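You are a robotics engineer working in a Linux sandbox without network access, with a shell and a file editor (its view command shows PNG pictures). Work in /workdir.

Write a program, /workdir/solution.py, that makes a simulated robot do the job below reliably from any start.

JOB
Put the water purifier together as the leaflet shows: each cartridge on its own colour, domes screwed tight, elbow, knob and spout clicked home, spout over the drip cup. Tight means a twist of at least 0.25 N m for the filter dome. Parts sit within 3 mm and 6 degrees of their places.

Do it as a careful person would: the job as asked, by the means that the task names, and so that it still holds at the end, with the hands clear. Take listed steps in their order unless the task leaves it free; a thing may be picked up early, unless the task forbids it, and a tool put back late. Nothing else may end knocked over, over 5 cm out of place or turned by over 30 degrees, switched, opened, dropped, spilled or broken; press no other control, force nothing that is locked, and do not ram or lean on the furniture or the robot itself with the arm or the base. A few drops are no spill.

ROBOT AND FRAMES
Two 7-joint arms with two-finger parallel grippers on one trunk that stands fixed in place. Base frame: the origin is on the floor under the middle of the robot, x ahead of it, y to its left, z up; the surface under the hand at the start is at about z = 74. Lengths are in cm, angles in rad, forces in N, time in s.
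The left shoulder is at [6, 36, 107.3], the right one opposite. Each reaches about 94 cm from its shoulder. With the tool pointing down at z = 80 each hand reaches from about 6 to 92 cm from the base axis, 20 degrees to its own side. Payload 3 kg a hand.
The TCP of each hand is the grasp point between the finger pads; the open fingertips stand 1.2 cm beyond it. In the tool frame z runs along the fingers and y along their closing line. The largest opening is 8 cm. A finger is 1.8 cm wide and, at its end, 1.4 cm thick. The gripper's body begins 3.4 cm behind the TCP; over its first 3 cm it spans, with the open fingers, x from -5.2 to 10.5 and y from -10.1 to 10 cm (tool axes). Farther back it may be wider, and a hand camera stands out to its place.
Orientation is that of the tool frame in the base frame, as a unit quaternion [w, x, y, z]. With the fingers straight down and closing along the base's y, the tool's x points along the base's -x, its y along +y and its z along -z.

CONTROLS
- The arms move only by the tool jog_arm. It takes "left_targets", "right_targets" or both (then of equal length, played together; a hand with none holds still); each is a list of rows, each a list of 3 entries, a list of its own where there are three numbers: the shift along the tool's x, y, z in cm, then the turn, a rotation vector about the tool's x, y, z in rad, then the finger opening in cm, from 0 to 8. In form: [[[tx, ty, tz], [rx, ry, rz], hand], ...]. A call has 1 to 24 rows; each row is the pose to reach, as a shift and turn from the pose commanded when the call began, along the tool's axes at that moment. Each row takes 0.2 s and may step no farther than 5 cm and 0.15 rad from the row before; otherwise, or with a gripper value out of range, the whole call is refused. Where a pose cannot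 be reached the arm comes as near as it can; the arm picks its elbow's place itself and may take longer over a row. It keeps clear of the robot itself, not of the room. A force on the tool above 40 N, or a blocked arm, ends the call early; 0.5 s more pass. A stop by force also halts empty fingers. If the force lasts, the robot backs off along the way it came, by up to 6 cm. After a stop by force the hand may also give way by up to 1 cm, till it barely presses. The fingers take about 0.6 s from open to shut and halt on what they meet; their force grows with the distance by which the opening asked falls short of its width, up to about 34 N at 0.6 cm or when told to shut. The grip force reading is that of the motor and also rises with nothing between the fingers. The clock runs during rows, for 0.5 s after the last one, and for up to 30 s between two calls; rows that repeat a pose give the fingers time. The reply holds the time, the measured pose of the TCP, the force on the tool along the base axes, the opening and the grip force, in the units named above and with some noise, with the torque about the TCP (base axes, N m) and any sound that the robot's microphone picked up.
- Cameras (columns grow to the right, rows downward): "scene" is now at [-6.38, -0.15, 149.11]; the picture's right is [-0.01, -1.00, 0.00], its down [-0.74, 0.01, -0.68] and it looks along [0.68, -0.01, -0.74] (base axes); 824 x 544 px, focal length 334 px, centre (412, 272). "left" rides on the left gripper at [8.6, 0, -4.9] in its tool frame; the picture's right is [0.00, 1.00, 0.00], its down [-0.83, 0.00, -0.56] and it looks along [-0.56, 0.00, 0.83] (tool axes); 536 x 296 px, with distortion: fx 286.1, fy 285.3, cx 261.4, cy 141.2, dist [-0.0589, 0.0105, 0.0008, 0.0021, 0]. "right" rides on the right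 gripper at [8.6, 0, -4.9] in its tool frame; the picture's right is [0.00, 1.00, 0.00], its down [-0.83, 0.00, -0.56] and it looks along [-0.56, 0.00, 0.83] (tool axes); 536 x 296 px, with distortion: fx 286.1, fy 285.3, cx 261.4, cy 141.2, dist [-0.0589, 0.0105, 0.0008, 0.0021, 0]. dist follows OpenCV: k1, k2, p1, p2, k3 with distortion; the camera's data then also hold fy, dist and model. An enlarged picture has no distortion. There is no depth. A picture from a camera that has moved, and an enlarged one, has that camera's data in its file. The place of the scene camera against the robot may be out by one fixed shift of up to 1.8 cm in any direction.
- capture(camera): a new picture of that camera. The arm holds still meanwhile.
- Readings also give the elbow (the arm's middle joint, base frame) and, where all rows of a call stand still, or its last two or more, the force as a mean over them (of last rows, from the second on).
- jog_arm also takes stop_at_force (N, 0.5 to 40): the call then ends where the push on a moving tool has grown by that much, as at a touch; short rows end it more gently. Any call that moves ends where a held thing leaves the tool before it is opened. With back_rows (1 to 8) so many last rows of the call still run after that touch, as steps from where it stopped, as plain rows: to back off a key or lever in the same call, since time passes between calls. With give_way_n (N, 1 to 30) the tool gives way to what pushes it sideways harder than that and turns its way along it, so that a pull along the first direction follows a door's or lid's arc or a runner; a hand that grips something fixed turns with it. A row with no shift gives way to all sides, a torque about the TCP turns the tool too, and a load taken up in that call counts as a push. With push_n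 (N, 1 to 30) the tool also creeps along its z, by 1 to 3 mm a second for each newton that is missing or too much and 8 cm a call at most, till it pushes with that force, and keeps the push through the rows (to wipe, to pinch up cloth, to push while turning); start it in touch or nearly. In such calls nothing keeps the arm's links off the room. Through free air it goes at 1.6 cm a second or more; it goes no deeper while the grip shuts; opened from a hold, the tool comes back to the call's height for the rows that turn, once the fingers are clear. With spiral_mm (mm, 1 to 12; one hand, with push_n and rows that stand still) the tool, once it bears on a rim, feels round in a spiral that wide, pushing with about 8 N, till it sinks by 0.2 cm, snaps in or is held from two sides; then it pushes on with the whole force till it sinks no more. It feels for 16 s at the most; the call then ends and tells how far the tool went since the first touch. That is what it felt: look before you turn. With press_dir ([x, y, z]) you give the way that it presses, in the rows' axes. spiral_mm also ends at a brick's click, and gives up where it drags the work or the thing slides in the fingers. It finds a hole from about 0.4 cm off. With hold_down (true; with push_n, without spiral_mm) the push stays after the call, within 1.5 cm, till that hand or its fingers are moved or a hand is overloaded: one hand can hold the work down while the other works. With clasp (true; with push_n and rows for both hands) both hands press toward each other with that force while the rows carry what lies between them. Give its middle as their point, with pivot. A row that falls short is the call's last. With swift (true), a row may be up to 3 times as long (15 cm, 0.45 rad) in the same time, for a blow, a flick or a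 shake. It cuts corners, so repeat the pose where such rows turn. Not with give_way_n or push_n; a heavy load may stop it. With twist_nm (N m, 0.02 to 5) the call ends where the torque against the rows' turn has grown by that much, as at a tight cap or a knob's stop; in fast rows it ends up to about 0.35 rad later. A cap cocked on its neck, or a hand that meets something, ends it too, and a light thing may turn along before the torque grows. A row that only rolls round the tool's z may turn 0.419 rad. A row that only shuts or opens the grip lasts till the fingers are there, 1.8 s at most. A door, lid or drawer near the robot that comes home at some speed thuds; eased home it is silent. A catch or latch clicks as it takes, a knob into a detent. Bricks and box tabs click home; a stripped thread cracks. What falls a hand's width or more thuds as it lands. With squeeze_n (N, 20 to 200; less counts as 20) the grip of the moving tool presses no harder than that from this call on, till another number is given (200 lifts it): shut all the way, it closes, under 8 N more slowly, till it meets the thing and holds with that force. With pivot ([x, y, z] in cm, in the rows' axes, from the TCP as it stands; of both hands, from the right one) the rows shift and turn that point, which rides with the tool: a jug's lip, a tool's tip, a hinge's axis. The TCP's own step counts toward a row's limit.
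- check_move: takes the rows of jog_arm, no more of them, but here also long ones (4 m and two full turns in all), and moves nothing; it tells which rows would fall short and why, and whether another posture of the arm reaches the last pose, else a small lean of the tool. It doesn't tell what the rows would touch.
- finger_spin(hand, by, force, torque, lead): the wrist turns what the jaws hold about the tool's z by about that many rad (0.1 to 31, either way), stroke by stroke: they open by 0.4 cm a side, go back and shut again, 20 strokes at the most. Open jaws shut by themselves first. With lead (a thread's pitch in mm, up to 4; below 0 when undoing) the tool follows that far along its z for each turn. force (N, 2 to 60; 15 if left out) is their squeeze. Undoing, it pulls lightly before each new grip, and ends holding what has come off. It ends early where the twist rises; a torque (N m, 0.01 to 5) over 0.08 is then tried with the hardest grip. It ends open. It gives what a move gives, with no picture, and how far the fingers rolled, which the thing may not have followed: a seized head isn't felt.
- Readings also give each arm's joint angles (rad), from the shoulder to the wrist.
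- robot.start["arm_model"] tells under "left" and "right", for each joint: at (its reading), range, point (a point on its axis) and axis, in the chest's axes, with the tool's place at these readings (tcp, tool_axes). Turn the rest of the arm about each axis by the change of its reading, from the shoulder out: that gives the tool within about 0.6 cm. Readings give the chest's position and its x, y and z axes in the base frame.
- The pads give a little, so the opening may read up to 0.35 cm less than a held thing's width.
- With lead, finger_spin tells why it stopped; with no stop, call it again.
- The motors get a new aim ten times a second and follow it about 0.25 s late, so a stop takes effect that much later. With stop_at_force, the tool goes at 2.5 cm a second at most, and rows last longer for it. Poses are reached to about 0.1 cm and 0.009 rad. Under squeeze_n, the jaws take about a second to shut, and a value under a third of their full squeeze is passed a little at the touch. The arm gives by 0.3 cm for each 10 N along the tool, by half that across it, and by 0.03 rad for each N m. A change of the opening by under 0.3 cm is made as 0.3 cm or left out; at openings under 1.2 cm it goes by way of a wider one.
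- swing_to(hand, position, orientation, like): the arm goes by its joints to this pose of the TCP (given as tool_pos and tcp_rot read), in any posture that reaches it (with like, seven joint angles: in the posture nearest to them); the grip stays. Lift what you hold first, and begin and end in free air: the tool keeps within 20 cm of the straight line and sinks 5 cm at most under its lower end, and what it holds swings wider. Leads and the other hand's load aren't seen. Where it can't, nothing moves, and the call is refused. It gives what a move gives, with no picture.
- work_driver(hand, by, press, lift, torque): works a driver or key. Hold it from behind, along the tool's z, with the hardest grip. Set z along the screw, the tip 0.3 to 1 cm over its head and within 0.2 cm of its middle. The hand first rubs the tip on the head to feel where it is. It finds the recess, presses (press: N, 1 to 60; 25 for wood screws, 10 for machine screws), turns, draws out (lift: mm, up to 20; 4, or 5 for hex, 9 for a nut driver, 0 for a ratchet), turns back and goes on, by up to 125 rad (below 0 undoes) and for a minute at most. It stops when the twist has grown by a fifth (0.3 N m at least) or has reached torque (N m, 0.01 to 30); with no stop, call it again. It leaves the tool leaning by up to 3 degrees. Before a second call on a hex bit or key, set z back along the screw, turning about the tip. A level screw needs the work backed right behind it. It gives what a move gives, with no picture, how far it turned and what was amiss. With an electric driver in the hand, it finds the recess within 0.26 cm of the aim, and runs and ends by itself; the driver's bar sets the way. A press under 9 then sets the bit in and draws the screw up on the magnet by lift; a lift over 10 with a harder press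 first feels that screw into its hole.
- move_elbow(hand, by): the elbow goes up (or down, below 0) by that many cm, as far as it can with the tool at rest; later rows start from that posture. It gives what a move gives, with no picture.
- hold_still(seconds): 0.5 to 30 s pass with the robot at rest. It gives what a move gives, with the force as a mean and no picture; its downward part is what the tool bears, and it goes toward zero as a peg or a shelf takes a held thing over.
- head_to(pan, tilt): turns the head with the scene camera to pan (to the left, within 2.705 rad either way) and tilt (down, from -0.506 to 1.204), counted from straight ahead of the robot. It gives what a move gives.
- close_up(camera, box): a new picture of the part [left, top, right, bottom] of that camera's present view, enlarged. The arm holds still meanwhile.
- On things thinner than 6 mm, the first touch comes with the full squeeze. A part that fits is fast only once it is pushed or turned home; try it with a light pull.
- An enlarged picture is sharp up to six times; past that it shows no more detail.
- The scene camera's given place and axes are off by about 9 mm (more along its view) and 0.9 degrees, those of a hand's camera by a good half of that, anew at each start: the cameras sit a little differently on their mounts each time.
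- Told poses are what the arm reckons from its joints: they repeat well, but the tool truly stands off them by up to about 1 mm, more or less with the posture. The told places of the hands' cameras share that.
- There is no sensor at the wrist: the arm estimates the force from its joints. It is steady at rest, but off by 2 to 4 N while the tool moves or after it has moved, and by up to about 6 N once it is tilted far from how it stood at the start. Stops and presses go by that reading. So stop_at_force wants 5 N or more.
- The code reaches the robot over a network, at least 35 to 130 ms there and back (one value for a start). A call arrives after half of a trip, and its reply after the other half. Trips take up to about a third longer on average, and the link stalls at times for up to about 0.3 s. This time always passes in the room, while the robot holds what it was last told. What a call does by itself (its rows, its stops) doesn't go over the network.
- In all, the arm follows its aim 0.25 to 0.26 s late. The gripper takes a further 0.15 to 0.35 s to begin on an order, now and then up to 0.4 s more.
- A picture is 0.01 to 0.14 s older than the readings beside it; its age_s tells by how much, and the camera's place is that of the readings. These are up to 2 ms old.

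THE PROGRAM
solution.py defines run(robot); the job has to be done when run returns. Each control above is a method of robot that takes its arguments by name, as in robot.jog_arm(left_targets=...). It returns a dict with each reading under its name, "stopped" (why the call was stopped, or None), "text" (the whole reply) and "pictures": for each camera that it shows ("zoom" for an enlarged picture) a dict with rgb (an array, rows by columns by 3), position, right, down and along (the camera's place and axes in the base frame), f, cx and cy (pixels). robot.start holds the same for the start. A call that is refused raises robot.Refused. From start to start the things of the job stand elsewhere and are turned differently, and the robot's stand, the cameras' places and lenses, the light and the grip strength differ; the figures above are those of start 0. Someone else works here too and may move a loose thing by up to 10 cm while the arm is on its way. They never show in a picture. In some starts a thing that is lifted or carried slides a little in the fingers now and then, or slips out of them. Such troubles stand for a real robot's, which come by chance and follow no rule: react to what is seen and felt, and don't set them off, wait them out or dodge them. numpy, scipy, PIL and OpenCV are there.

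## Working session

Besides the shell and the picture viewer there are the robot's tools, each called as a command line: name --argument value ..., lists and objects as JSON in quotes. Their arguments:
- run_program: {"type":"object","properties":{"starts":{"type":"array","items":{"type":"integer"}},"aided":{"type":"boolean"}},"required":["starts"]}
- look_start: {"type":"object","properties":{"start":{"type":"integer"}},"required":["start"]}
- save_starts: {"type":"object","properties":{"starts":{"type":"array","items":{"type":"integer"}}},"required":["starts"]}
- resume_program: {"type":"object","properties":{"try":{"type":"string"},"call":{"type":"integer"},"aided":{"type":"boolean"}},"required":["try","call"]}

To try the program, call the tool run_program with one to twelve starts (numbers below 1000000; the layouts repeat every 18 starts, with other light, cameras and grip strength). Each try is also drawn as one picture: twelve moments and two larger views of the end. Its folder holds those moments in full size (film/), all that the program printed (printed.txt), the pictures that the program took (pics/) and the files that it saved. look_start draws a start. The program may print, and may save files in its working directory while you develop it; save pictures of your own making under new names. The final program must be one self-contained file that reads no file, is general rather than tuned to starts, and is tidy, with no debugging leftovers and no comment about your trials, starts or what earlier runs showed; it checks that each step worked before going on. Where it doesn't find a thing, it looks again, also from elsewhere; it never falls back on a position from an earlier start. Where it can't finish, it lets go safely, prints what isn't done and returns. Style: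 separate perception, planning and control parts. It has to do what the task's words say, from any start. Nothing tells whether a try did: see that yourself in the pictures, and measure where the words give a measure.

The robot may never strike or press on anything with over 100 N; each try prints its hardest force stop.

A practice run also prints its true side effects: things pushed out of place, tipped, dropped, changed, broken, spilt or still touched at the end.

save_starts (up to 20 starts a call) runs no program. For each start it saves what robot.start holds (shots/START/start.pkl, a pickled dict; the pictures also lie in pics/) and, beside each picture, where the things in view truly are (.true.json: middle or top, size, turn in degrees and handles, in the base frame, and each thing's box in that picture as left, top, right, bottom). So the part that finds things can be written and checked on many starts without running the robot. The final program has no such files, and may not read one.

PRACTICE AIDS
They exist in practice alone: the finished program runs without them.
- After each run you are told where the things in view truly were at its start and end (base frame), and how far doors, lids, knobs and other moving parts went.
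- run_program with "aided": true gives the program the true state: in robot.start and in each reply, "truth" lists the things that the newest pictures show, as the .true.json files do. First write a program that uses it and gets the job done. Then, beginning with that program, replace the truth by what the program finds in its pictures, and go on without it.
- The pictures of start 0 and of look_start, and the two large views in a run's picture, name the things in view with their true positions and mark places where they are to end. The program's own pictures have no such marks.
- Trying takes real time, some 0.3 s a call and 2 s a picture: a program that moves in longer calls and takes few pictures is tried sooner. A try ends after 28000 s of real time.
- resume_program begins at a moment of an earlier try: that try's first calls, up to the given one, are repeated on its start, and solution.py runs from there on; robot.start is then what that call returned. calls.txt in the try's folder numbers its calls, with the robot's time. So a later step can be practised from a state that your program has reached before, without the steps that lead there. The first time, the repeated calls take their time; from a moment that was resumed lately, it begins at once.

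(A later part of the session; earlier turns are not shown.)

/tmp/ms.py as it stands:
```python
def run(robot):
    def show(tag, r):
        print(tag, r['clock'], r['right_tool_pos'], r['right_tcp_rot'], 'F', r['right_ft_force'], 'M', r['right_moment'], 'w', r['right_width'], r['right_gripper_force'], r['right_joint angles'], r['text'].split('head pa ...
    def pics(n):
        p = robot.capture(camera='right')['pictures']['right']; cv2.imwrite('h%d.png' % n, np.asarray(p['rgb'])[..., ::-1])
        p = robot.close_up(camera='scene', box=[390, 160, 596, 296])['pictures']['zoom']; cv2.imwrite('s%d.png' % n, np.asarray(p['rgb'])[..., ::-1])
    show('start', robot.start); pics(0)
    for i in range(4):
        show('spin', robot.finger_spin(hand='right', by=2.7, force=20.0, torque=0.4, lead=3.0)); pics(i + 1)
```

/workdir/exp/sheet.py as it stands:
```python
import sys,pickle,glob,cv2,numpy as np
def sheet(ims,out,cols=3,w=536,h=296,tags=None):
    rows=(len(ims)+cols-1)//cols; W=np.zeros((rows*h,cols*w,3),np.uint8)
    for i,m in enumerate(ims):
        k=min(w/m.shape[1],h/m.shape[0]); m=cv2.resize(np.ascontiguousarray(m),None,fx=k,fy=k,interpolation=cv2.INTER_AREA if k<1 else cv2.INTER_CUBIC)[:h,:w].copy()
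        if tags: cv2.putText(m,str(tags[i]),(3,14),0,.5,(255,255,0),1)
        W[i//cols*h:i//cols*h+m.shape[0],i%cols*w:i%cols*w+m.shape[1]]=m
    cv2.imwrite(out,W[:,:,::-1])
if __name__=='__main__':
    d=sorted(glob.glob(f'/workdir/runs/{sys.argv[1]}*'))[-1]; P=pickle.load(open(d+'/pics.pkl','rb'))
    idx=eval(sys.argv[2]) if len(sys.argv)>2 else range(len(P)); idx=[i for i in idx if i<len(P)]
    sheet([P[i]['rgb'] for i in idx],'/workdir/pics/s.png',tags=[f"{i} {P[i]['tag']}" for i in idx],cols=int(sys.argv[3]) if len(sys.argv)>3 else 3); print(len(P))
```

```bash
cd /workdir && cat src/h_plan.py
```

```text
# ======================================================================================
# Planning: grips, regrips, viewpoints and ways through the air
# ======================================================================================

FAR = 6.0                  # a gap beyond which nothing matters
HEADROOM = 3.5             # kept over the tallest part, and from the walls, between two jobs
STEEPEST = np.radians(68)  # how far a hand may lean
PARKED = np.array([0.0, -0.9, 0.0, 1.9, 0.0, 1.1, -0.8])
MAST = cylinder(8.0, 0, 165, pose((-10, 0, 0)))
FINGERS = 2 * len(FINGER_BALLS)

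# A visit of a hand to a part: the part's pose, the tool's pose, and the posture there.
Visit = namedtuple("Visit", "hand grip part tool posture cost")
# A place for a part: its pose when it is let go, its pose after that, what it sits in, and how deep.
Berth = namedtuple("Berth", "release rest seat depth cost", defaults=[None, 0.0, 0.0])
# What a hand holds, and that part's pose in the tool's frame.
Load = namedtuple("Load", "thing grip frame")
# A move of a thing from a visit to a berth, and the skill that makes it.
Move = namedtuple("Move", "cost thing visit berth skill", defaults=["carry"])
FARTHEST = 78.5            # from a shoulder, for a hand that brings a dome straight down
STROKE = 3.2               # how far the fingertips go at a time as they roll a part


class Setback(Exception):
    """A step did not go as planned."""


def gaps(centres, radii, solids):
    """How far each ball is from the nearest of the solids."""
    nearest = np.full(centres.shape[:-1], FAR + np.max(radii))
    if nearest.size:
        flat = centres.reshape(-1, 3)
        low, high = flat.min(0), flat.max(0)
        for solid in solids:
            extent = np.abs(solid.frame[:3, :3]) @ solid.half + solid.radius + FAR / 2 + np.max(radii)
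            if np.all(solid.frame[:3, 3] + extent > low) and np.all(solid.frame[:3, 3] - extent < high):
                nearest = np.minimum(nearest, distances(solid, centres))
    return np.minimum(nearest - radii, FAR)


def raised(frames, heights):
    return pose(np.multiply.outer(heights, EZ)) @ frames


def backed(tools, lengths):
    return tools @ pose(np.multiply.outer(-np.asarray(lengths), EZ))


def effort(postures, others):
    return norm((postures - others) * JOINT_WEIGHTS)


def other_hand(hand):
    return HANDS[1 - HANDS.index(hand)]


def paced(frames, stride, twist=0.125):
    """Evenly spaced poses along a way, none farther from the one before than the stride and the twist."""
    errors = pose_errors(frames[1:], frames[:-1])
    marks = np.r_[0, np.cumsum(np.maximum(100 * norm(errors[:, :3]) / stride, norm(errors[:, 3:]) / twist) + 1e-6)]
    places = np.interp(np.linspace(0, marks[-1], int(marks[-1]) + 2)[1:], marks, np.arange(len(frames)))
    legs = np.minimum(places.astype(int), len(frames) - 2)
    return np.array([blend(frames[leg], frames[leg + 1], [place - leg])[0] for leg, place in zip(legs, places)])


class Planner:
    """Chooses where the hands go. It reads the world and the robot's state, and moves nothing."""

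    def __init__(self, world, state):
        self.world, self.state, self.arms = world, state, state.arms
        self.failed = []           # poses of the tool that are not worth a second try

    def among(self, things, clutter=()):
        """A planner for the table with only these things on it, and with more clutter."""
        other = copy.copy(self)
        other.world = copy.copy(self.world)
        other.world.things, other.world.clutter = list(things), self.world.clutter + list(clutter)
        return other

    # ---- Clearance ----

    def swept_balls(self, hand):
        """The balls round the open gripper and what it holds, in the tool's frame."""
        load, balls = self.state.loads[hand], gripper_balls(8.0)
        if load is None:
            return np.vstack([balls, gripper_balls(0.0)[:FINGERS]])
        hull = apply(load.frame, load.thing.kind.shape.hull)
        return np.vstack([gripper_balls(load.grip.width), np.column_stack([hull, np.zeros(len(hull))])])

    def held_things(self):
        return [load.thing for load in self.state.loads.values() if load]

    def robot_solids(self, hand, other_posture):
        return [MAST] + self.arms[other_hand(hand)].body(other_posture, 8.0)

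    def arm_gap(self, hand, postures, obstacles, other_posture=PARKED):
        """The arm's least gap to the obstacles and to the rest of the robot, less what it must keep."""
        arm = self.arms[hand]
        centres, radii = arm.ball_centres(postures), arm.balls[:, 3] + np.where(arm.links < 5, 2.5, 1.2)
        return np.min([gaps(centres[..., which, :], radii[which] + doubt, solids).min(-1) for which, doubt, solids in
                       ((arm.links > 0, self.world.doubt, obstacles + [self.world.table_top()]),
                        (arm.links > 0, 0.0, self.robot_solids(hand, other_posture)), (arm.links > 2, 0.0, arm.column))], 0)

    def air_gap(self, hand, postures, alone=False):
        """How much room the arm, its hand and its load have to spare above the parts; alone, with the other arm parked."""
        world, balls = self.world, self.swept_balls(hand)
        other = PARKED if alone else self.state.posture(other_hand(hand))
        room = world.tall_obstacles() + [world.slab(*self.held_things())]
        centres, radii = apply(self.arms[hand].tool(postures), balls[:, :3]), balls[:, 3] + 2.0
        return np.min([gaps(centres, radii + world.doubt, room).min(-1), self.arm_gap(hand, postures, room, other),
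                       gaps(centres, radii, self.robot_solids(hand, other) + self.arms[hand].column).min(-1)], 0)

    def aloft(self, tools, balls):
        """The tool's poses raised over the parts, and then drawn away from the walls."""
        lowest = (apply(tools, balls[..., :3])[..., 2] - balls[..., 3]).min(-1)
        above = raised(tools, np.maximum(self.world.ceiling(*self.held_things()) + HEADROOM - lowest, 0))
        wall_gap = gaps(apply(above, balls[..., :3]), balls[..., 3], self.world.tall_obstacles()).min(-1)
        away = np.multiply.outer(np.maximum(HEADROOM - wall_gap, 0), self.world.table[:3, :3] @ (-1, 1, 0))
        return above, pose(away) @ above

    def way_down(self, hand, visit):
        """The poses from the air down to a visit."""
        start = visit.tool if self.state.loads[hand] else backed(visit.tool, visit.grip.back)
        above, entry = self.aloft(start, self.swept_balls(hand))
        return np.array([entry, above, start, visit.tool])

    def can_follow(self, hand, way, posture, *without):
        postures, arrives = self.arms[hand].follow(paced(way, 4.0), posture)
        return bool(arrives and self.arms[hand].freedom(postures).min() > 0.05
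                    and self.arm_gap(hand, postures, self.world.obstacles(*without)).min() > -0.3)

    def roll_range(self, hand, tool):
        """The angles, less than half a turn apart, between which the hand can roll about the z of a pose that it is near."""
        arm, balls, obstacles = self.arms[hand], gripper_balls(8.0)[FINGERS:], self.world.obstacles(*self.held_things())
        tools = tool @ spin(np.outer(np.arange(1, 31) / 10, (-1, 1)))
        postures = arm.follow(tools, np.tile(self.state.posture(hand), (2, 1)))[0]
        free = ((arm.freedom(postures) > 0.08) & (self.arm_gap(hand, postures, obstacles) > 0)
                & (gaps(apply(tools, balls[:, :3]), balls[:, 3], obstacles).min(-1) > 0.5))
        back, ahead = np.maximum(np.logical_and.accumulate(free).sum(0) / 10, 0.25)
        back = min(back, max(1.5, 3.0 - ahead))
        return -back, min(ahead, 3.0 - back)

    # ---- Visits ----

    def hand_costs(self, thing, parts, tools, grips):
        """What it costs that the open hand comes down to the tool's poses; endless where it would touch something."""
        kind, balls = thing.kind, gripper_balls(np.array([grip.opening for grip in grips]))
        starts = backed(tools, [grip.back for grip in grips])
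        ways = np.concatenate([tools[None], raised(starts, np.array([[0.6], [2.0], [4.5], [8.0]]))])
        centres, radii = apply(ways, balls[..., :3]), balls[0, :, 3]
        gap = gaps(centres, radii, self.world.solids(thing) + self.world.clutter).min(0)
        wall_gap = (gaps(centres[::4], radii, self.world.walls).min(2) + [[0.4], [-0.3]]).min(0)      # the last bit is felt
        finger_gap, hand_gap = gap[:, :FINGERS].min(1) + kind.slack, np.minimum(gap[:, FINGERS:].min(1), wall_gap)
        own_gap = gaps(apply(inverse(parts) @ ways, balls[..., :3]), radii, kind.shape.solids).min((0, 2))
        unchecked = kind is RING or thing in self.held_things()
        costs = 1.5 * ramp(finger_gap, 0.8, 0.1) + 1.5 * ramp(hand_gap, 2.5, 0.5)
        costs += 1.2 * (1 + tools[:, 2, 2]) + 1.5 * np.abs(tools[:, 2, 1])
        for failure in self.failed:
            costs += 2.0 * (norm(pose_errors(tools, failure) * (30, 30, 30, 1, 1, 1)) < 0.7)
        return np.where((finger_gap > 0.1) & (hand_gap > 0.5) & ((own_gap > 0.1) | unchecked), costs, np.inf)

    def arm_costs(self, hand, thing, parts, tools, grips):
        """For each swivel and pose of the tool a posture and its cost, which is endless if it cannot be had."""
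        arm, hull = self.arms[hand], thing.kind.shape.hull
        postures, arrives = arm.postures_for(tools)
        costs, good = np.full(arrives.shape, np.inf), np.nonzero(arrives & (arm.freedom(postures) > 0.08))
        if len(good[0]):
            tools, parts = tools[good[1]], parts[good[1]]
            lift = np.maximum(self.world.ceiling(thing) + HEADROOM - apply(parts, hull)[..., 2].min(1), 0)
            way, rises = arm.follow(raised(tools, np.outer([0, 0.33, 0.67, 1], lift)), postures[good])
            starts = backed(tools, np.array([grip.back for grip in grips])[good[1]])
            rises &= arm.solve(starts, postures[good], 5)[1]
            gap, freedom = self.arm_gap(hand, way[::3], self.world.obstacles(thing)).min(0), arm.freedom(way).min(0)
            jumpy = effort(way[1:], way[:-1]).max(0)
            cost = 0.35 * effort(way[0], EASY_POSTURE) + ramp(gap, 3, 0) + 1.5 * ramp(freedom, 0.4, 0.08) + 0.6 * jumpy
            costs[good] = np.where(rises & (gap > 0) & (freedom > 0.08) & (jumpy < 1.0), cost, np.inf)
        return postures, costs

    def visits(self, thing, frames, grips, hands=HANDS, every=1):
        """For each pose of the part, the visits that can be made to it with the grips."""
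        parts = frames[:, None] @ thing.kind.symmetries[::every]
        tools = parts[:, :, None] @ np.array([grip.frame for grip in grips])
        balls = gripper_balls(np.array([grip.opening for grip in grips]))
        floor_gap = (np.einsum("fsgk,gbk->fsgb", tools[..., 2, :3], balls[..., :3]) - balls[..., 3]
                     + tools[..., 2, 3:] - TABLE_Z)
        node, spun, which = np.nonzero((-tools[..., 2, 2] > np.cos(STEEPEST)) & (floor_gap[..., FINGERS:].min(-1) > 0.5)
                                       & (floor_gap.min(-1) + thing.kind.slack > 0.05))
        found = [[] for _ in frames]
        for start in range(0, len(node), 400):
            some = np.s_[start:start + 400]
            rows = [node[some], parts[node[some], spun[some]], tools[node[some], spun[some], which[some]], which[some]]
            costs = self.hand_costs(thing, rows[1], rows[2], [grips[index] for index in rows[3]])
            nodes, poses, places, indices, costs = (row[np.isfinite(costs)] for row in (*rows, costs))
            for hand in hands if len(nodes) else ():
                postures, more = self.arm_costs(hand, thing, poses, places, [grips[index] for index in indices])
                for row in np.nonzero(np.isfinite(more.min(0)))[0]:
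                    swivel, chosen = more[:, row].argmin(), grips[indices[row]]
                    found[nodes[row]].append(Visit(hand, chosen, poses[row], places[row], postures[swivel, row],
                                                   costs[row] + more[swivel, row] + chosen.cost))
        return found

    def picks(self, thing):
        """The visits by which a part can be taken; round ones are tried square to the wall or to the table."""
        frame = thing.pose
        if thing.kind.shape.fold > 1:
            level = self.world.walls[0].frame[:3, 0] if abs(frame[2, 2]) > 0.97 else np.cross(frame[:3, 2], EZ)
            frame = frame @ spin(np.arctan2(level @ frame[:3, 1], level @ frame[:3, 0]))
        return self.visits(thing, frame[None], thing.kind.grips)[0]

    def lifts(self, thing):
        return [Move(pick.cost, thing, pick, None) for pick in self.picks(thing)]

    def footprint(self, move):
        """Low discs on the table that cover where the part lies and where the arm comes down to it."""
        balls = self.arms[move.visit.hand].body(move.visit.posture, 8.0) + [ball(move.thing.centre, move.thing.kind.shape.size + 3)]
        return [cylinder(each.radius + 2, 0, 1.5, pose((*each.frame[:2, 3], TABLE_Z))) for each in balls
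                if each.frame[2, 3] - each.radius < TABLE_Z + DOME_HEIGHT + 4 and each.radius > 1.5 and not each.half[2]]

    # ---- Drawing things over the table ----

    def hauls(self, base):
        """The moves that draw the base nearer, if a neck lies too far out for a hand that points straight down."""
        spans = [min(((arm.shoulder - (base.pose @ neck)[:3, 3]) * (1, 1, 0) for arm in self.arms.values()), key=norm)
                 for neck in NECKS]
        span = max(spans, key=norm)
        frame = pose(unit(span) * min(norm(span) - FARTHEST + 1.0, 3.5)) @ base.pose
        others = np.vstack([thing.hull for thing in self.world.things if thing is not base])
        if norm(span) < FARTHEST or gaps(others, 0.0, carried(frame, BASE.shape.solids)).min() < 0.3:
            return []
        starts, ends = self.visits(base, np.array([base.pose, frame]), BASE.grips)
        cost, visit = self.best_pair(starts, ends)
        return [Move(cost, base, visit, Berth(frame, frame), "haul")] if np.isfinite(cost) else []

    def ways_out(self, thing):
        """The shifts over the table by which the part gets to where it can be picked, each with a cost."""
        shape, obstacles = thing.kind.shape, self.world.obstacles(thing)
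        across = unit(np.cross(thing.pose[:3, 2], EZ)) if thing.rolls else self.world.table[:3, 0]
        ways = apply(spin(np.arange(0, 12, 6 if thing.rolls else 1) * np.pi / 6), across)
        shifts = ways[:, None] * np.array([1.5, 3, 4.5, 6, 8, 10])[:, None]
        room = gaps(apply(pose(shifts) @ thing.pose, shape.hull), 0.0, obstacles).min(-1)
        least = min(0.3, gaps(thing.hull, 0.0, obstacles).min() - 0.1)
        free = np.logical_and.accumulate((room > least) & (self.world.inset(thing.centre + shifts) > 3), 1)
        costs = np.full(free.shape, np.inf)
        costs[free] = [min((pick.cost for pick in picks), default=np.inf)
                       for picks in self.visits(thing, pose(shifts[free]) @ thing.pose, thing.kind.grips, every=2)]
< truncated lines 246-257 >
...     leans = spin(np.radians([0, 15, -15, 22, -22, 30, -30, -35, 45, 55, 62]), EY)
        turns = (pose(axes=self.world.walls[0].frame[:3, :3]) @ spin(np.arange(24) * np.pi / 12)[:, None] @ leans @ DOWN)
        corners = np.multiply.outer(-0.9 * np.sign(np.round(turns[..., 2, 0], 3)), EX) + 1.2 * EZ
        turns, moves = (turns @ pose(-corners)).reshape(-1, 4, 4), []
        for cost, shift in self.ways_out(thing) if np.ptp(thing.hull[:, 2]) < 6.5 else ():
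            plumb = middle - 0.6 * thing.rolls * unit(shift) + np.arange(8, 0, -0.02)[:, None] * EZ
            top = plumb[np.argmax(gaps(plumb, 0.0, thing.solids) < 0)]
            if thing.rolls:
                tools = pose(top + 0.5 * EZ) @ turns
                moves += self.slides(thing, tools, [SHUT] * len(tools), STROKE * unit(shift), cost, "roll_out")
            for bite in () if thing.rolls else np.unique(np.minimum((1.3, 0.7), top[2] - TABLE_Z - 0.15)):
                moves += self.slides(thing, *self.pinches(thing, pose(top - bite * EZ) @ turns), shift, cost - bite, "drag")
        return moves

    def pinches(self, thing, tools):
        """The poses shifted along their closing lines till the part is in the middle, and the grips that go round it."""
        points = apply(inverse(tools), thing.hull)
        near = np.abs(points[..., 0]) < np.abs(points[..., 0]).min(1, keepdims=True) + 2.2
        low, high = np.where(near, points[..., 1], np.inf).min(1), np.where(near, points[..., 1], -np.inf).max(1)
        grips = [SHUT._replace(width=width, opening=min(width + 1.3, 8.0), back=2.0) for width in high - low]
        return tools @ pose(np.outer((low + high) / 2, EY)), grips

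    def slides(self, thing, tools, grips, shift, cost, skill):
        """For each hand the best move that begins at one of the tool's poses and shifts the part so."""
        parts, onward, moves = np.tile(thing.pose, (len(tools), 1, 1)), pose(shift), []
        costs = cost + self.hand_costs(thing, parts, tools, grips) + 0.5 * self.hand_costs(thing, onward @ parts, onward @ tools, grips)
        costs[(apply(tools, HAND_BALLS[:, :3])[..., 2] - HAND_BALLS[:, 3]).min(1) < TABLE_Z + (1.0 if thing.rolls else 0.3)] = np.inf
        some = np.nonzero(np.isfinite(costs))[0]
        for hand in HANDS if len(some) else ():
            postures, more = self.arm_costs(hand, thing, parts[some], tools[some], [grips[index] for index in some])
            more += costs[some] + np.where(self.arms[hand].solve(onward @ tools[some], postures, 5)[1], 0, np.inf)
            best = np.unravel_index(more.argmin(), more.shape)
            visit = Visit(hand, grips[some[best[1]]], thing.pose, tools[some[best[1]]], postures[best], more[best])
            moves.append(Move(visit.cost, thing, visit, Berth(onward @ thing.pose, onward @ thing.pose), skill))
        return [move for move in moves if np.isfinite(move.cost)]

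    # ---- Where to put a part down on its way ----

    def free_spots(self, thing, crews, size, later=None, count=4):
        """Places on the table, well apart, with room for that size and within easy reach of one hand of each crew."""
        world = self.world
        spots = world.table_points(2.0, 3 + size)
        obstacles = world.obstacles(thing) + (later.world.obstacles(thing) if later else [])
        room, tall = (np.min([distances(solid, spots + height * EZ) for solid in obstacles], 0) for height in (1, 7))
        reach = np.max([np.min([norm(spots[:, :2] - self.arms[hand].shoulder[:2]) for hand in crew], 0) for crew in crews], 0)
        worth = (np.minimum(room, size + 5) + 0.5 * np.minimum(tall, 14) + 0.5 * np.minimum(world.inset(spots), 12)
                 - 0.2 * np.maximum(np.abs(reach - 55) - 10, 0) - 0.04 * norm(spots - thing.centre)
                 - 0.06 * norm(spots - world.the(BASE).centre) - 6 * (reach > FARTHEST))
        worth[(room < min(size, 3.0) + 1.5) | (reach > FARTHEST + 8)] = -np.inf
        chosen = []
        while len(chosen) < count and np.isfinite(worth.max()):
            chosen.append(spots[worth.argmax()])
            worth[norm(spots - chosen[-1]) < 14] = -np.inf
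        return chosen

    def berths(self, thing, crews, every_rest, later=None):
        """Places where the part can wait for a new grip: upright ones, or in every way that it can rest."""
        kind, world, berths = thing.kind, self.world, []
        rests = [(rest, rest) for rest in kind.rests if every_rest != (rest[2, 2] > 0.999)] + kind.flops * every_rest
        size = kind.shape.size if every_rest else min(kind.shape.size, 3.0)
        for rank, spot in enumerate(self.free_spots(thing, crews, size, later)):
            for release, rest in rests:
                for frame in pose(spot) @ kind.headings(rest, np.pi / 4):
                    hull = apply(frame @ rest, kind.shape.hull)
                    if gaps(hull, 0.0, world.obstacles(thing)).min() > 1.5:
                        berths.append(Berth(frame @ release, frame @ rest, None, 0.0, 0.15 * rank + 0.5 * every_rest))
        for holder, hole in world.holes() if kind.plug and not every_rest else ():
            if gaps(hole[:3, 3] + EZ, 0.0, world.solids(thing, holder)) > 2.6:
                for frame in hole @ spin(np.arange(18) * np.pi / 9):
                    if gaps(apply(frame, kind.shape.hull), 0.0, world.obstacles(thing, holder)).min() > 0.6:
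                        berths.append(Berth(frame, frame, holder, 1.2, 0.5))
        return berths

    def makeshifts(self, hand):
        """Places on the table for the load as it hangs in the hand, whether or not it can rest so."""
        load = self.state.loads[hand]
        frame = load.thing.kind.grounded(pose(axes=(self.state.tool(hand) @ load.frame)[:3, :3]))
        lift = max(-np.min(apply(frame @ inverse(load.frame), self.swept_balls(hand)[:, :3])[:, 2] - self.swept_balls(hand)[:, 3]) + 0.6, 0)
        return [Berth(raised(place, lift), place) for spot in self.free_spots(load.thing, [[hand]], load.thing.kind.shape.size)
                for place in pose(spot) @ spin(np.arange(8) * np.pi / 4) @ frame]

    # ---- Transfers ----

    def cheapest(self, visits, grips):
        """The least cost of the visits, for each hand and grip."""
        table, index = np.full((len(HANDS), len(grips)), np.inf), {id(grip): at for at, grip in enumerate(grips)}
        for visit in visits:
            cell = HANDS.index(visit.hand), index[id(visit.grip)]
            table[cell] = min(table[cell], visit.cost)
        return table

    def best_pair(self, picks, places):
        """The pick that goes best with one of the places."""
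        def total(pick):
            fitting = [place for place in places if place.hand == pick.hand and place.grip is pick.grip]
            onward = min((place.cost + 0.3 * effort(place.posture, pick.posture) for place in fitting), default=np.inf)
            there = effort(pick.posture, self.state.posture(pick.hand))
            return pick.cost + onward + 0.25 * there + 0.5 * (pick.hand != self.state.busy_hand)
        return min(((total(pick), pick) for pick in picks), key=lambda pair: pair[0], default=(np.inf, None))

    def transfer(self, thing, goal, later=None):
        """The next move on the cheapest way to the goal, with the cost of the whole way; None if there is none.

        Given a planner for a later time, the part is only put where it can be taken from then.
        """
        grips, extra, picks = thing.kind.grips, 3.0, self.picks(thing)
        ends = self.visits(thing, goal.release[None], [grip for grip in grips if grip.final])[0]
        (cost, pick), berth = self.best_pair(picks, [] if later else ends), goal
        berths, places, takes = [], [], []
        for every_rest in (False, True):
            if cost < 9 + 6 * every_rest or not picks or not ends:
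                break
            more = self.berths(thing, [{visit.hand for visit in visits} for visits in (picks, ends)], every_rest, later)
            if not more:
                continue
            arriving = self.visits(thing, np.array([each.release for each in more]), grips, every=2)
            berths, places = berths + more, places + arriving
            takes += [found if np.allclose(each.rest, each.release) and not later
                      else (later or self).visits(thing, each.rest[None], grips, every=2)[0]
                      for each, found in zip(more, arriving)]
            put, take = (np.array([self.cheapest(found, grips) for found in each]) for each in (places, takes))
            put += np.array([each.cost + extra for each in berths])[:, None, None]
            onward = self.cheapest(ends, grips)
            for _ in range(3):
                to_go = (take + onward).min((1, 2))
                onward = np.minimum(onward, (put + to_go[:, None, None]).min(0))
            totals = (self.cheapest(picks, grips) + put).min((1, 2)) + to_go
            for index in np.argsort(totals)[:6]:
                first, visit = self.best_pair(picks, places[index])
                total = first + berths[index].cost + extra + to_go[index]
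                if total < cost:
                    cost, pick, berth = total, visit, berths[index]
        return Move(cost, thing, pick, berth) if np.isfinite(cost) else None

    def placing(self, hand, berths):
        """The best visit by which the hand can leave its load at one of the berths, and that berth."""
        thing, grip, frame = self.state.loads[hand]
        planned = inverse(grip.frame)
        slid = pose_errors(unspun(frame, planned) if thing.kind.shape.fold > 1 else frame, planned)
        nearly = norm(slid * (100, 100, 100, 5, 5, 5)) < 0.8
        for held in [grip._replace(frame=inverse(frame))] + [grip] * int(nearly):
            found = self.visits(thing, np.array([berth.release for berth in berths]), [held], [hand])
            choices = [(visit.cost + berth.cost + 0.3 * effort(visit.posture, self.state.posture(hand)), visit, berth)
                       for berth, visits in zip(berths, found) for visit in visits]
            if choices:
                return min(choices, key=lambda choice: choice[0])[1:]
        return None, None

    # ---- Viewpoints ----

    def viewpoint(self, hand, points, distance, earlier=(), then=None, seen_thing=None, apart=0.6):
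        """A posture from which the hand's camera sees the points, from another side than the earlier views."""
        arm, world, target, now = self.arms[hand], self.world, points.mean(0), self.state.posture(hand)
        turns = (spin(np.arange(12) * np.pi / 6)[:, None] @ spin(np.radians([0, -20, 20, 40]), EY) @ DOWN).reshape(-1, 4, 4)
        turns = np.concatenate([turns, pose(axes=arm.tool(np.array([now, now if then is None else then]))[:, :3, :3])])
        offsets = [(0, 0, 1), (-0.45, 0, 1), (0.45, 0, 1), (0, -0.25, 1)][:4 if norm(points - target).max() < 8 else 1]
        rays = ((turns @ CAMERA_MOUNT)[:, None, :3, :3] @ unit(offsets)[..., None]).reshape(-1, 3)
        turns, balls = np.repeat(turns, len(offsets), 0), self.swept_balls(hand)
        tools = pose(target - apply(turns, CAMERA_MOUNT[:3, 3])) @ turns
        lowest = (apply(tools, balls[:, :3])[..., 2] - balls[:, 3]).min(1)
        far = np.maximum(distance, (world.ceiling() + HEADROOM + world.doubt - lowest) / np.maximum(-rays[:, 2], 0.3))
        tools, eyes = pose(-far[:, None] * rays) @ tools, target - far[:, None] * rays
        lines = points + np.linspace(0.04, 0.7, 16)[:, None, None, None] * (eyes[:, None] - points)
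        hidden = (gaps(lines, 0.0, world.obstacles(seen_thing)).min(0) < -0.1).mean(1)
        costs = 4 * hidden + 0.06 * (far - distance) + 2 * np.abs(-rays[:, 2] - 0.86) + 5 * (-rays[:, 2] < 0.55)
        for view in earlier:
            costs += 6 * ramp(angle_between(rays, target - view.eye), apart, 0)
        postures, arrives = (np.concatenate([first[None], rest]) for first, rest in
                             zip(arm.solve(tools, np.tile(now, (len(tools), 1))), arm.postures_for(tools)))
        costs = costs + 0.5 * effort(postures, now) + 0.2 * effort(postures, EASY_POSTURE)
        costs += 0.08 * max(norm(target[:2] - arm.shoulder[:2]) - 65, 0)
        if then is not None:
            costs += 0.4 * effort(postures, then)
        costs[~arrives | (arm.freedom(postures) < 0.15)] = np.inf
        order = np.argsort(costs.ravel())[:np.isfinite(costs).sum()]
        candidates = postures.reshape(-1, 7)[order]
        clear = self.air_gap(hand, candidates, alone=True) > 0.5 if len(order) else np.zeros(0, bool)
        return (costs.ravel()[order][clear][0], candidates[clear][0]) if clear.any() else (np.inf, None)

    # ---- Ways through the air ----

    def route(self, hand, goal):
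        """Close-set postures that lead to the goal above the parts and clear of the walls."""
        arm, start = self.arms[hand], self.state.posture(hand)
        ends, middle = np.array([start, goal]), np.array([52, arm.shoulder[1] * 0.4, 0])
        need, best = min(0.0, self.air_gap(hand, ends).min() - 0.2), (-np.inf, None)
        tools, detours = arm.tool(ends), [[]]
        for up, inward in ((5, 0.1), (10, 0.3), (18, 0.6), (28, 1.0)):
            shifts = (middle - tools[:, :3, 3]) * (inward, inward, 0) + up * EZ
            eased = arm.follow(pose(np.multiply.outer([0.33, 0.67, 1], shifts)) @ tools, ends)[0][-1]
            detours += [[eased.mean(0)], list(eased)]
        detours += [[eased[0], via, eased[1]] for via in (EASY_POSTURE - (0, 0.4, 0, 0, 0, 0, 0), PARKED)] + [[PARKED]]
        for detour in detours:
            corners = [start, *detour, goal]
            postures = np.vstack([start] + [np.linspace(a, b, int(np.abs(b - a).max() / 0.06) + 2)[1:]
                                            for a, b in zip(corners, corners[1:])])
            gap = self.air_gap(hand, postures).min()
            if gap >= need:
                return postures
            best = max(best, (gap, postures), key=lambda pair: pair[0])
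        if best[0] < need - 1.0:
            raise Setback("no clear way through the air")
        return best[1]

    def glide(self, hand, route):
        """Poses that lead the tool along the route, straight if possible; None if the arm would not follow well."""
        arm = self.arms[hand]
        curved, need = arm.tool(route), min(0.0, self.air_gap(hand, route).min() - 0.2)
        straight = pose(np.linspace(curved[0, :3, 3], curved[-1, :3, 3], len(route)), curved[:, :3, :3])
        for way in (straight, curved):
            tools = paced(way, 4.0)
            postures, arrives = arm.follow(tools, route[0])
            steps = np.abs(np.diff(np.vstack([route[0], postures]), axis=0)).max()
            if (arrives and steps < 0.3 and arm.freedom(postures).min() > min(0.05, arm.freedom(route[0]))
                    and np.abs(postures[-1] - route[-1]).max() < 0.9 and self.air_gap(hand, postures).min() >= need):
                return tools
        return None
```

```bash
cd /workdir && grep -n "PLAN\|SETBACK\|drip grid" runs/036_start91/log.txt | grep -v "glance" | cut -c1-170 | awk '/grid|SETBACK/' | tail -n +61 | head -50; cat exp/ms.py | head -30; cat exp/pv.py
```

```text
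1143:3664 inspect #365 drip grid 0.30 sh1.00 sn0.38 e2626497 [64.68, -42.05, 76.94] tilt 73 
1144:3668 find #365 drip grid 0.41 sh1.00 sn0.29 e3647398 [69.06, -16.79, 75.23] tilt 147 
1145:3668 find #365 drip grid 0.41 sh0.90 sn0.30 e6745298 [68.36, -20.76, 75.23] tilt 149 
1150:3683 inspect #367 drip grid 0.25 sh0.68 sn0.25 e5431198 [70.67, -21.03, 75.22] tilt 151 
1151:3687 find #367 drip grid 0.41 sh1.00 sn0.28 e3647398 [69.08, -16.79, 75.23] tilt 148 
1152:3687 find #367 drip grid 0.40 sh1.00 sn0.28 e3647398 [69.06, -16.9, 75.22] tilt 148 
1155:3696 inspect #369 drip grid 0.24 sh0.75 sn0.32 e2132498 [71.22, -17.98, 75.22] tilt 150 
1156:3700 find #369 drip grid 0.38 sh0.80 sn0.29 e4863398 [66.25, -32.82, 75.23] tilt 151 
1157:3700 find #369 drip grid 0.35 sh0.72 sn0.36 e2467499 [61.81, -52.87, 75.23] tilt 151 
1158:3700 find #369 drip grid 0.34 sh0.76 sn0.31 e4863398 [66.11, -32.93, 75.23] tilt 151 
1161:3710 inspect #371 drip grid 0.41 sh0.76 sn0.35 e4464697 [67.88, -33.67, 75.5] tilt 133 
1162:3714 find #371 drip grid 0.33 sh0.85 sn0.33 e2637298 [63.77, -43.02, 75.23] tilt 149 
1163:3714 find #371 drip grid 0.34 sh0.72 sn0.33 e2467499 [61.8, -52.89, 75.23] tilt 151 
1164:3715 find #371 drip grid 0.34 sh0.72 sn0.31 e2538499 [61.79, -52.82, 75.23] tilt 151 
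1167:3728 inspect #373 drip grid 0.17 sh0.61 sn0.31 e1112299 [63.33, -53.33, 75.08] tilt 1 
1168:3732 find #373 drip grid 0.50 sh0.85 sn0.59 e6648598 [63.71, -42.53, 75.1] tilt 143 
1171:3744 inspect #375 drip grid 0.15 sh1.00 sn0.34 e2211278 [62.66, -42.51, 76.31] tilt 32 
1172:3745 watch 376 drip grid 0.09
1173:3745 SETBACK the drip grid is not where it was
1200:3771 inspect #379 drip grid 0.23 sh0.80 sn0.23 e1222498 [65.02, -44.49, 75.23] tilt 150 
1201:3776 find #379 drip grid 0.41 sh0.96 sn0.36 e5636398 [68.5, -20.44, 75.24] tilt 150 
1202:3776 find #379 drip grid 0.40 sh0.95 sn0.34 e5736298 [68.43, -20.53, 75.25] tilt 149 
1205:3787 inspect #381 drip grid 0.29 sh0.62 sn0.42 e6812398 [71.32, -20.53, 75.55] tilt 140 
1206:3791 find #381 drip grid 0.45 sh0.85 sn0.37 e7538599 [61.64, -41.32, 77.48] tilt 123 
1207:3791 find #381 drip grid 0.49 sh0.84 sn0.54 e6449798 [61.39, -41.29, 77.42] tilt 140 
1210:3802 inspect #383 drip grid 0.32 sh1.00 sn0.42 e3624397 [59.25, -42.16, 77.74] tilt 105 
1211:3806 find #383 drip grid 0.40 sh1.00 sn0.30 e3648398 [69.01, -16.9, 75.23] tilt 148 
1212:3806 find #383 drip grid 0.41 sh1.00 sn0.32 e3647398 [69.02, -16.91, 75.25] tilt 148 
1215:3818 inspect #385 drip grid 0.17 sh0.46 sn0.36 e2120199 [71.47, -18.12, 75.06] tilt 3 
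1216:3823 find #385 drip grid 0.33 sh0.81 sn0.36 e3735298 [66.11, -32.76, 75.23] tilt 151 
1217:3823 find #385 drip grid 0.36 sh0.80 sn0.28 e4864298 [66.28, -32.79, 75.25] tilt 151 
1218:3823 find #385 drip grid 0.35 sh0.79 sn0.35 e4854298 [66.1, -32.78, 75.23] tilt 151 
1221:3835 inspect #387 drip grid 0.33 sh0.65 sn0.36 e4433697 [68.31, -33.84, 75.24] tilt 151 
1222:3840 find #387 drip grid 0.33 sh0.60 sn0.37 e3377396 [71.0, -21.58, 75.24] tilt 150 
1223:3840 find #387 drip grid 0.36 sh0.60 sn0.34 e3477496 [71.1, -21.44, 75.06] tilt 147 
1224:3840 find #387 drip grid 0.37 sh0.61 sn0.36 e4764496 [70.83, -21.56, 75.21] tilt 150 
1227:3855 inspect #389 drip grid 0.37 sh0.66 sn0.35 e5455497 [71.14, -21.24, 75.55] tilt 127 
1228:3859 find #389 drip grid 0.32 sh0.75 sn0.39 e2636399 [61.71, -52.81, 75.23] tilt 149 
1229:3859 find #389 drip grid 0.33 sh0.74 sn0.34 e3627399 [61.57, -52.61, 75.23] tilt 149 
1230:3859 find #389 drip grid 0.36 sh0.75 sn0.30 e3638499 [61.58, -52.68, 75.23] tilt 147 
1233:3872 inspect #391 drip grid 0.24 sh0.80 sn0.29 e1431399 [63.15, -53.2, 75.24] tilt 150 
1234:3876 find #391 drip grid 0.15 sh0.99 sn0.54 e1204198 [82.23, -72.87, 75.23] tilt 149 
1235:3876 find #391 drip grid 0.21 sh0.97 sn0.39 e3402498 [82.32, -72.68, 75.24] tilt 148 
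1236:3876 find #391 drip grid 0.16 sh0.95 sn0.52 e0303298 [82.24, -72.87, 75.23] tilt 149 
1238:3887 find #392 drip grid 0.19 sh0.93 sn0.31 e6018197 [54.18, -47.35, 78.15] tilt 112 
1239:3887 find #392 drip grid 0.24 sh0.62 sn0.42 e2023398 [54.35, -46.23, 78.76] tilt 115 
1240:3887 find #392 drip grid 0.26 sh0.64 sn0.43 e2033399 [54.39, -46.24, 78.76] tilt 115 
1241:3888 find #392 drip grid 0.25 sh0.62 sn0.45 e2023398 [54.4, -46.24, 78.75] tilt 115 
1242:3888 find #392 drip grid 0.21 sh1.00 sn0.27 e4132288 [58.43, -48.15, 78.15] tilt 112 
1243:3888 find #392 drip grid 0.24 sh0.69 sn0.41 e2042398 [54.85, -46.33, 78.74] tilt 115 
"contact sheet of a run's match pictures: ms.py rundir regex [last n]"
import sys,glob,re,cv2,numpy as np
from sheet import sheet
fs=[f for d in sys.argv[1].split(',') for f in sorted(glob.glob(f'/workdir/runs/{d}*/m/*.jpg')) if re.search(sys.argv[2],f.split('/')[-1])]
fs=fs[-int(sys.argv[3]):] if len(sys.argv)>3 else fs[:24]
sheet([cv2.imread(f)[...,::-1].copy() for f in fs],'/workdir/pics/s.png',min(6,len(fs)),300,300); print(len(fs))
"pv.py run n1,n2,.. : sheet of raw pictures"
import sys,glob,pickle,cv2,numpy as np
from sheet import sheet
ims=[]
for a in sys.argv[1:]:
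    run,ns=a.split(':')
    for n in ns.split(','):
        d=pickle.load(open(glob.glob(f'/workdir/runs/{run}*/v/{int(n):03d}.pkl')[0],'rb')); m=cv2.imdecode(d['jpg'],1); cv2.putText(m,n,(3,20),0,.7,(255,255,0),2); ims.append(m)
sheet(ims,'/workdir/pics/s.png',min(3,len(ims)),500,280)
```

```bash
cd /workdir && sed -n 1,189p src/g_world.py
```

```text
# ======================================================================================
# Perception: what is known of the table and the things on it
# ======================================================================================

SURE, LIKELY = 0.5, 0.28      # scores of a match
SEAM = 0.3                    # width of the dark seam between the table and the wall
FIRST_DOUBT = 4.0             # how far off things may be before the cameras are calibrated


class Thing:
    """A part or a fixture at its pose."""

    def __init__(self, kind, frame, score=1.0):
        self.kind, self.pose, self.score = kind, frame, score
        self.home = None           # the step of the job by which it has been fitted

    @property
    def solids(self):
        return carried(self.pose, self.kind.shape.solids)

    @property
    def hull(self):
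        return apply(self.pose, self.kind.shape.hull)

    @property
    def centre(self):
        return apply(self.pose, self.kind.shape.centre)

    @property
    def rolls(self):
        """Whether it is a long round thing on its side."""
        return self.kind.shape.fold > 1 and self.kind.shape.size > 4 and abs(self.pose[2, 2]) < 0.3


def flat_grid(low, high, step, z=0.0):
    x, y = np.meshgrid(*(np.arange(low[i], high[i] + 1e-6, step) for i in (0, 1)), indexing="ij")
    return np.stack([x, y, np.full_like(x, z)], -1)


class World:
    def __init__(self):
        self.things = []
        self.table, self.table_bounds = pose((0, 0, TABLE_Z)), np.array([(20.0, -85.0), (115.0, 70.0)])
        self.walls, self.clutter = [], []
        self.paint = {}            # the colour round each neck
        self.mirages = []          # matches that a closer look did not bear out
        self.doubt = FIRST_DOUBT   # how far off all of this may be

    def all_of(self, *kinds):
        return [thing for thing in self.things if thing.kind in kinds]

    def the(self, kind):
        return next(iter(self.all_of(kind)), None)

    @property
    def parts(self):
        return self.all_of(*KIT)

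    def missing(self):
        """The kinds of the kit, as often as a part of that kind is still to be found."""
        return [kind for index, kind in enumerate(KIT) if KIT[:index + 1].count(kind) > len(self.all_of(kind))]

    def discard(self, part):
        self.things.remove(part)
        self.mirages.append(part)

    def doubt_all_under(self, thing):
        for part in self.parts:
            if norm((part.centre - thing.centre)[:2]) < 1.5:
                part.score = 0.0

    def move(self, thing, frame):
        """Gives a thing a new pose; the base takes along all that is fitted on it."""
        for part in self.parts if thing.kind is BASE else ():
            if part.home:
                part.pose = frame @ inverse(thing.pose) @ part.pose
        thing.pose = frame

    def solids(self, *without):
        return [solid for thing in self.things if thing not in without for solid in thing.solids]

    def obstacles(self, *without):
        """All that the robot has to keep clear of, but the table top."""
        return self.solids(*without) + self.walls + self.clutter

    def tall_obstacles(self):
        return self.walls + self.clutter + [solid for leaflet in self.all_of(LEAFLET) for solid in leaflet.solids]

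    def table_top(self, height=0.0):
        return cuboid((self.table_bounds[0, 0] - 3, -200, -30), (200, 200, height), self.table)

    def slab(self, *without):
        """The table with the room that parts may take up on it."""
        return self.table_top(self.ceiling(*without) - TABLE_Z)

    def ceiling(self, *without):
        """The height of the tallest part."""
        tops = [thing.hull[:, 2].max() for thing in self.parts if thing not in without]
        return max(tops + [TABLE_Z + DOME_HEIGHT])

    def holes(self):
        return [(thing, thing.pose @ hole) for kind, holes in ((BOARD, BOARD_HOLES), (BLOCK, BLOCK_HOLES))
                for thing in self.all_of(kind) for hole in holes]

    def table_points(self, step, margin=0.0):
        grid = flat_grid(self.table_bounds[0] + margin, self.table_bounds[1] - margin, step)
        return apply(self.table, grid.reshape(-1, 3))

    def inset(self, points):
        """How far points are from the table's front edge."""
        return apply(inverse(self.table), points)[..., 0] - self.table_bounds[0, 0]

    def overlap(self, kind, frames, *without):
        """How deep the inside of a part at these poses reaches into the known things."""
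        inside = [solid.frame[:3, 3] for solid in kind.shape.solids if solid.frame[2, 3] > 0]
        points = apply(frames, kind.shape.hull if kind is RING else np.array(inside))
        depths = [-distances(solid, points).min(-1) for solid in self.solids(*without)]
        return np.max(depths + [np.zeros(frames.shape[:-2])], 0)


class Ground:
    """The heights of the fixtures' tops over the table."""
    CELL, CORNER = 0.2, np.array([-10.0, -120.0])
    SLOPES = np.array(list(itertools.product((0, -1, 1), repeat=2)))

    def __init__(self, world):
        self.heights = np.zeros((1100, 800), np.float32)
        boxes = [solid for thing in world.all_of(BASE, BOARD, BLOCK) for solid in thing.solids]
        for corners in sorted(map(hull_points, boxes), key=lambda corners: corners[:, 2].max()):
            outline = cv2.convexHull(np.round((corners[:, :2] - self.CORNER) / self.CELL).astype(np.int32))
            cv2.fillConvexPoly(self.heights, outline, float(corners[:, 2].max() - TABLE_Z))

    def rested(self, shape, frame, spots):
        """A rest pose set down on each spot of the table, lifted and tipped where it comes to lie on a fixture."""
        frames, balance = pose(spots) @ frame, apply(frame, shape.balance)
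        hull = apply(frame, shape.hull)
        hull = hull[np.argsort(hull[:, 2])]
        feet = hull[np.unique(np.round(hull[:, :2] * 3.5 / shape.size), axis=0, return_index=True)[1]]
        cells = np.round((spots[:, None, :2] + feet[:, :2] - self.CORNER) / self.CELL).astype(int)
        needed = self.heights[cells[..., 1].clip(0, 1099), cells[..., 0].clip(0, 799)] - feet[:, 2]
        some = np.nonzero(needed.max(1) > 0.1)[0]
        if len(some):
            slopes, rows = np.zeros((len(some), 2)), np.arange(len(some))
            for step in (0.25, 0.15, 0.08, 0.04):
                tried = slopes[:, None] + step * self.SLOPES
                lifts = (needed[some, None] - tried @ (feet - balance)[:, :2].T).max(-1)
                slopes = tried[rows, lifts.argmin(1)]
            steps = np.column_stack([0 * slopes, lifts.min(1), slopes[:, 1], -slopes[:, 0], 0 * rows])
            frames[some] = nudged(frames[some], steps, spots[some] + balance)
        return frames


def colour_mask(view, colour, reach):
    """At half size, how much the picture has of the colour within so many pixels. Metal shows by its edges."""
    if COLOURS[colour] == "metal":
        return view.edge_map(reach).max(0)[1::2, 1::2] / np.float32(255)
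    return cv2.dilate(likeness(view, view.tones[1::2, 1::2], colour), np.ones((int(reach / 2) + 1,) * 2, np.uint8))


def rough_guesses(kind, rests, view, spots, step, ground=None, count=20000):
    """The rest poses on the spots at which the view has most of the kind's colours."""
    shape, scale = kind.shape, view.scale_at(spots.mean(0))
    probes = shape.skin[spread_over(14, len(shape.skin))]
    colours, which = np.unique(probes[:, 3].astype(int), return_inverse=True)
    masks = np.stack([colour_mask(view, colour, 0.8 * step * scale) for colour in colours])
    masks = np.maximum(masks, 0.5 * SHEEN[colours, None, None])
    amount = cv2.blur(masks.max(0) - masks.min(), (int(0.75 * shape.size * scale) + 1,) * 2)
    found = []
    for rest in rests:
        row, column, _ = view.cells(*view.project(spots + apply(rest, shape.centre)))
        near = spots[amount[row // 2 - 1, column // 2 - 1] > 0.05]
        for frame in kind.headings(rest, min(0.25, 1.4 * step / shape.size)) @ rest:
            frames = ground.rested(shape, frame, near) if ground else pose(near) @ frame
            row, column, seen = view.cells(*view.project(apply(frames, probes[:, :3])))
            values = np.where(seen, masks[which, row // 2 - 1, column // 2 - 1], 0.4).mean(1) * (seen.mean(1) > 0.3)
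            best = np.argsort(-values)[:min(np.sum(values > 0.5), count // 8)]
            found.append((values[best], near[best], frames[best]))
    values, places, frames = (np.concatenate(column) for column in zip(*found))
    patches = np.floor(places / (4 * step)) @ (1e6, 1e3, 1)
    order = np.lexsort((-values - 0.02 * RANDOM.random(len(values)), patches))
    rank = np.arange(len(order)) - np.searchsorted(patches[order], patches[order])
    return frames[order[np.argsort((rank + 3) / values[order] ** 4)[:count]]]


def fixture_spread(kind):
    step = 0.08 * kind.shape.size
    return np.array([0.6 * step, 0.6 * step, 0.03, 0, 0, 0.07])
```

```bash
cd /workdir && sed -n 223,352p src/g_world.py
```

```text
            first = np.argmin(sums[:last + 1])
            bounds[:, axis], total = np.array([first + 1, last + 1]) / 4 - 200, sums[last] - sums[first]
        return total, heading, bounds

    heading = max(outline(heading)[:2] for heading in np.arange(-0.6, 0.6, 0.04))[1]
    _, heading, bounds = max((outline(heading + change) for change in np.arange(-0.04, 0.04, 0.004)), key=lambda o: o[0])
    world.table, world.table_bounds = pose((0, 0, TABLE_Z)) @ spin(heading), bounds
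    (_, right), (back, left) = bounds
    world.walls = [cuboid((-100, right - 30, -30), (back + 30, right, 150), world.table),
                   cuboid((back, right - 30, -30), (back + 30, left + 100, 150), world.table)]


def fit_wall(world, view):
    """Puts the side wall exactly on the line where the table's hue ends."""
    (front, right), (back, _) = world.table_bounds
    grid = flat_grid((front + 2, right - 3), (back - 5, right + 2), 0.05)[::8]
    tones, seen = view.cover(claimed=world.solids()).tones_at(apply(world.table, grid))
    hues = cv2.blur(tones[..., 1:] * (1, 4), (3, 5))
    steps = np.minimum(norm(np.roll(hues, 3, 1) - np.roll(hues, -3, 1)), 0.4)
    steps *= cv2.erode(seen.astype(np.uint8), np.ones((5, 9), np.uint8))
    ends = np.array(list(itertools.product(range(5, grid.shape[1] - 5), repeat=2)))
    lines = np.round(np.linspace(*ends.T, len(grid))).astype(int)
    first, last = ends[np.take_along_axis(steps, lines, 1).sum(0).argmax()]
    along = grid[-1, last] - grid[0, first]
    seam = world.table @ pose(grid[0, first]) @ spin(np.arctan2(along[1], along[0]))
    world.walls[0] = cuboid((-150, -30, -30), (150, -SEAM, 150), seam)


def sunken(kind, frame):
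    """Whether a part at this pose would reach into the table."""
    return apply(frame, kind.shape.hull)[:, 2].min() < TABLE_Z - 0.6


def borne_out(kind, match, views):
    """Whether close views bear a match out."""
    return match.score + snugness(kind.shape, match.pose, views) > (1.15 if kind in BARE_METAL else 0.82)


def resting_fit(kind, guesses, views, count=4):
    """The best match near the rest poses; the part is taken to lie otherwise only if that fits much better."""
    sway = min(0.2, 0.8 / kind.shape.size)
    match = best_fit(kind.shape, guesses, views, (0.3, 0.3, 0.02, 0.1 * sway, 0.1 * sway, 0.12), count)
    for _ in range(3 if match.score > 0.2 else 0):
        leaning = best_fit(kind.shape, match.pose[None], views, (0.25, 0.25, 0.25, sway, sway, 0.1))
        if leaning.score < 1.1 * match.score or sunken(kind, leaning.pose):
            break
        match = leaning
    return match


def find_parts(world, view, fallen=False):
    """Looks for the parts that are missing, the clearest first, and enters them."""
    step, base, ground, guesses = 0.5, world.the(BASE), Ground(world), {}
    spots = world.table_points(step, -1.0)
    spots = spots[(norm(spots - base.centre) < 70) & (np.abs(view.project(spots)[0] - (view.width / 2, view.height / 2))
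                                                      < (0.6 * view.width, 0.7 * view.height)).all(1)]
    spots = spots[fallen | (distances(base.solids[0], spots + EZ) > 0.5)]
    for least in (SURE, (SURE + LIKELY) / 2, LIKELY) if len(spots) else ():
        for kind in world.missing():
            claimed = [solid for part in world.parts for solid in part.solids]
            claimed += [cylinder(1.3, -1.4, 0, base.pose @ ELBOW_SOCKET)]
            claimed += clutter_in(world, view, 120) if kind in BARE_METAL else []
            view.cover(world.solids(*world.parts) + world.walls, claimed)
            if kind not in guesses:
                frames = [rough_guesses(kind, kind.rests if fallen else kind.usual_rests, view, spots, step, ground)]
                frames += [hole @ kind.headings(tilted(90), 0.12) for _, hole in world.holes() * kind.plug]
                frames = np.concatenate(frames)
                values = scores(kind.shape, frames, [view], 0.4)[0] if len(frames) else np.zeros(0)
                guesses[kind] = frames[np.argsort(-values)[:1500]]
            frames = guesses[kind][world.overlap(kind, guesses[kind]) < 0.3]
            for other in world.all_of(kind) + [mirage for mirage in world.mirages if mirage.kind is kind]:
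                frames = frames[norm(apply(frames, kind.shape.centre) - other.centre) > 2.0]
            if len(frames):
                match = resting_fit(kind, frames, [view], 6)
                log_match("find", kind, match, [view])  # DEV
                if match.score > least and match.share > 0.4 and world.overlap(kind, match.pose) < 0.5:
                    world.things.append(Thing(kind, match.pose, match.score * (1 - kind.shape.blur)))


def local_fit(world, thing, views):
    """The best match for a part near where it is thought to be, however it rests."""
    kind, shape, ground = thing.kind, thing.kind.shape, Ground(world)
    sway = min(0.25, 0.8 / shape.size)
    free = best_fit(shape, thing.pose[None], views, (0.3, 0.3, 0.25, sway, sway, sway))
    spots = flat_grid(thing.centre - 1.2, thing.centre + 1.2, 0.4, TABLE_Z).reshape(-1, 3)
    choices = [] if sunken(kind, free.pose) else [(free.score / 1.1, free)]
    for rests, odds in ((kind.usual_rests, 1.0), (kind.rests[len(kind.usual_rests):], 0.7)):
        guesses = [ground.rested(shape, frame, spots) for rest in rests
                   for frame in kind.headings(rest, min(0.25, 0.7 / shape.size)) @ rest]
        guesses += [hole @ kind.headings(tilted(90), 0.08) for _, hole in world.holes() * (kind.plug and odds == 1)
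                    if norm(hole[:3, 3] - thing.pose[:3, 3]) < 3]
        if guesses:
            match = resting_fit(kind, np.concatenate(guesses), views)
            choices.append((match.score * odds, match))
    return max(choices, key=lambda choice: choice[0])[1]


def held_fit(shape, frame, view):
    """The match of a part between the pads, which let it shift along them and turn about their closing line."""
    spread = np.array([0.12, 0.04, 0.12, 0.015, 0.04, 0.015])
    slides = [(x, 0, z, 0, tip, 0) for x in np.arange(-1, 1.1, 0.25) for z in np.arange(-0.5, 1.3, 0.25)
              for tip in np.arange(-0.3, 0.31, 0.05)]
    return wary_fit(shape, frame, nudged(frame, np.array(slides), np.zeros(3)), [view], spread, spread * (5, 1, 5, 1, 5, 1))


def seated_fit(shape, place, views):
    """The match of a part that should sit at a place, but may stand higher, beside it or askew."""
    shifts = np.vstack([flat_grid((-1.2, -1.2), (1.2, 1.2), 0.3, z).reshape(-1, 3) for z in np.arange(0, 2, 0.3)])
    sway = min(0.2, 0.6 / shape.size)
    askew = best_fit(shape, pose(shifts) @ place, views, (0.25, 0.25, 0.25, sway, sway, sway)).pose
    return wary_fit(shape, place, np.array([askew]), views, np.repeat([0.12, 0.02], 3), np.repeat([0.6, sway], 3))


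def clutter_in(world, view, least_area=0):
    """Boxes round what else the view shows on the table."""
    grid = flat_grid(world.table_bounds[0] + 2, world.table_bounds[1] + (-2, 30), 1.0)
    tones, seen = view.cover(claimed=world.solids()).tones_at(apply(world.table, grid))
    foreign = (seen & (likeness(view, tones, COLOURS.index("table")) < 0.3)).astype(np.uint8)
    foreign = cv2.morphologyEx(cv2.morphologyEx(foreign, cv2.MORPH_CLOSE, np.ones((3, 3), np.uint8)),
                               cv2.MORPH_OPEN, np.ones((6, 6), np.uint8))
    count, labels = cv2.connectedComponents(foreign)
    boxes = []
    for label in range(1, count):
        points = grid[labels == label]
        height = 5.0 if len(points) < 1000 else 28.0
        for front in np.arange(points[:, 0].min(), points[:, 0].max(), 10) if len(points) > least_area else ():
            strip = points[(points[:, 0] >= front) & (points[:, 0] <= front + 10)]
            boxes.append(cuboid(strip.min(0) - (1, 1, 0), strip.max(0) + (0, 0, height), world.table))
    return boxes
```

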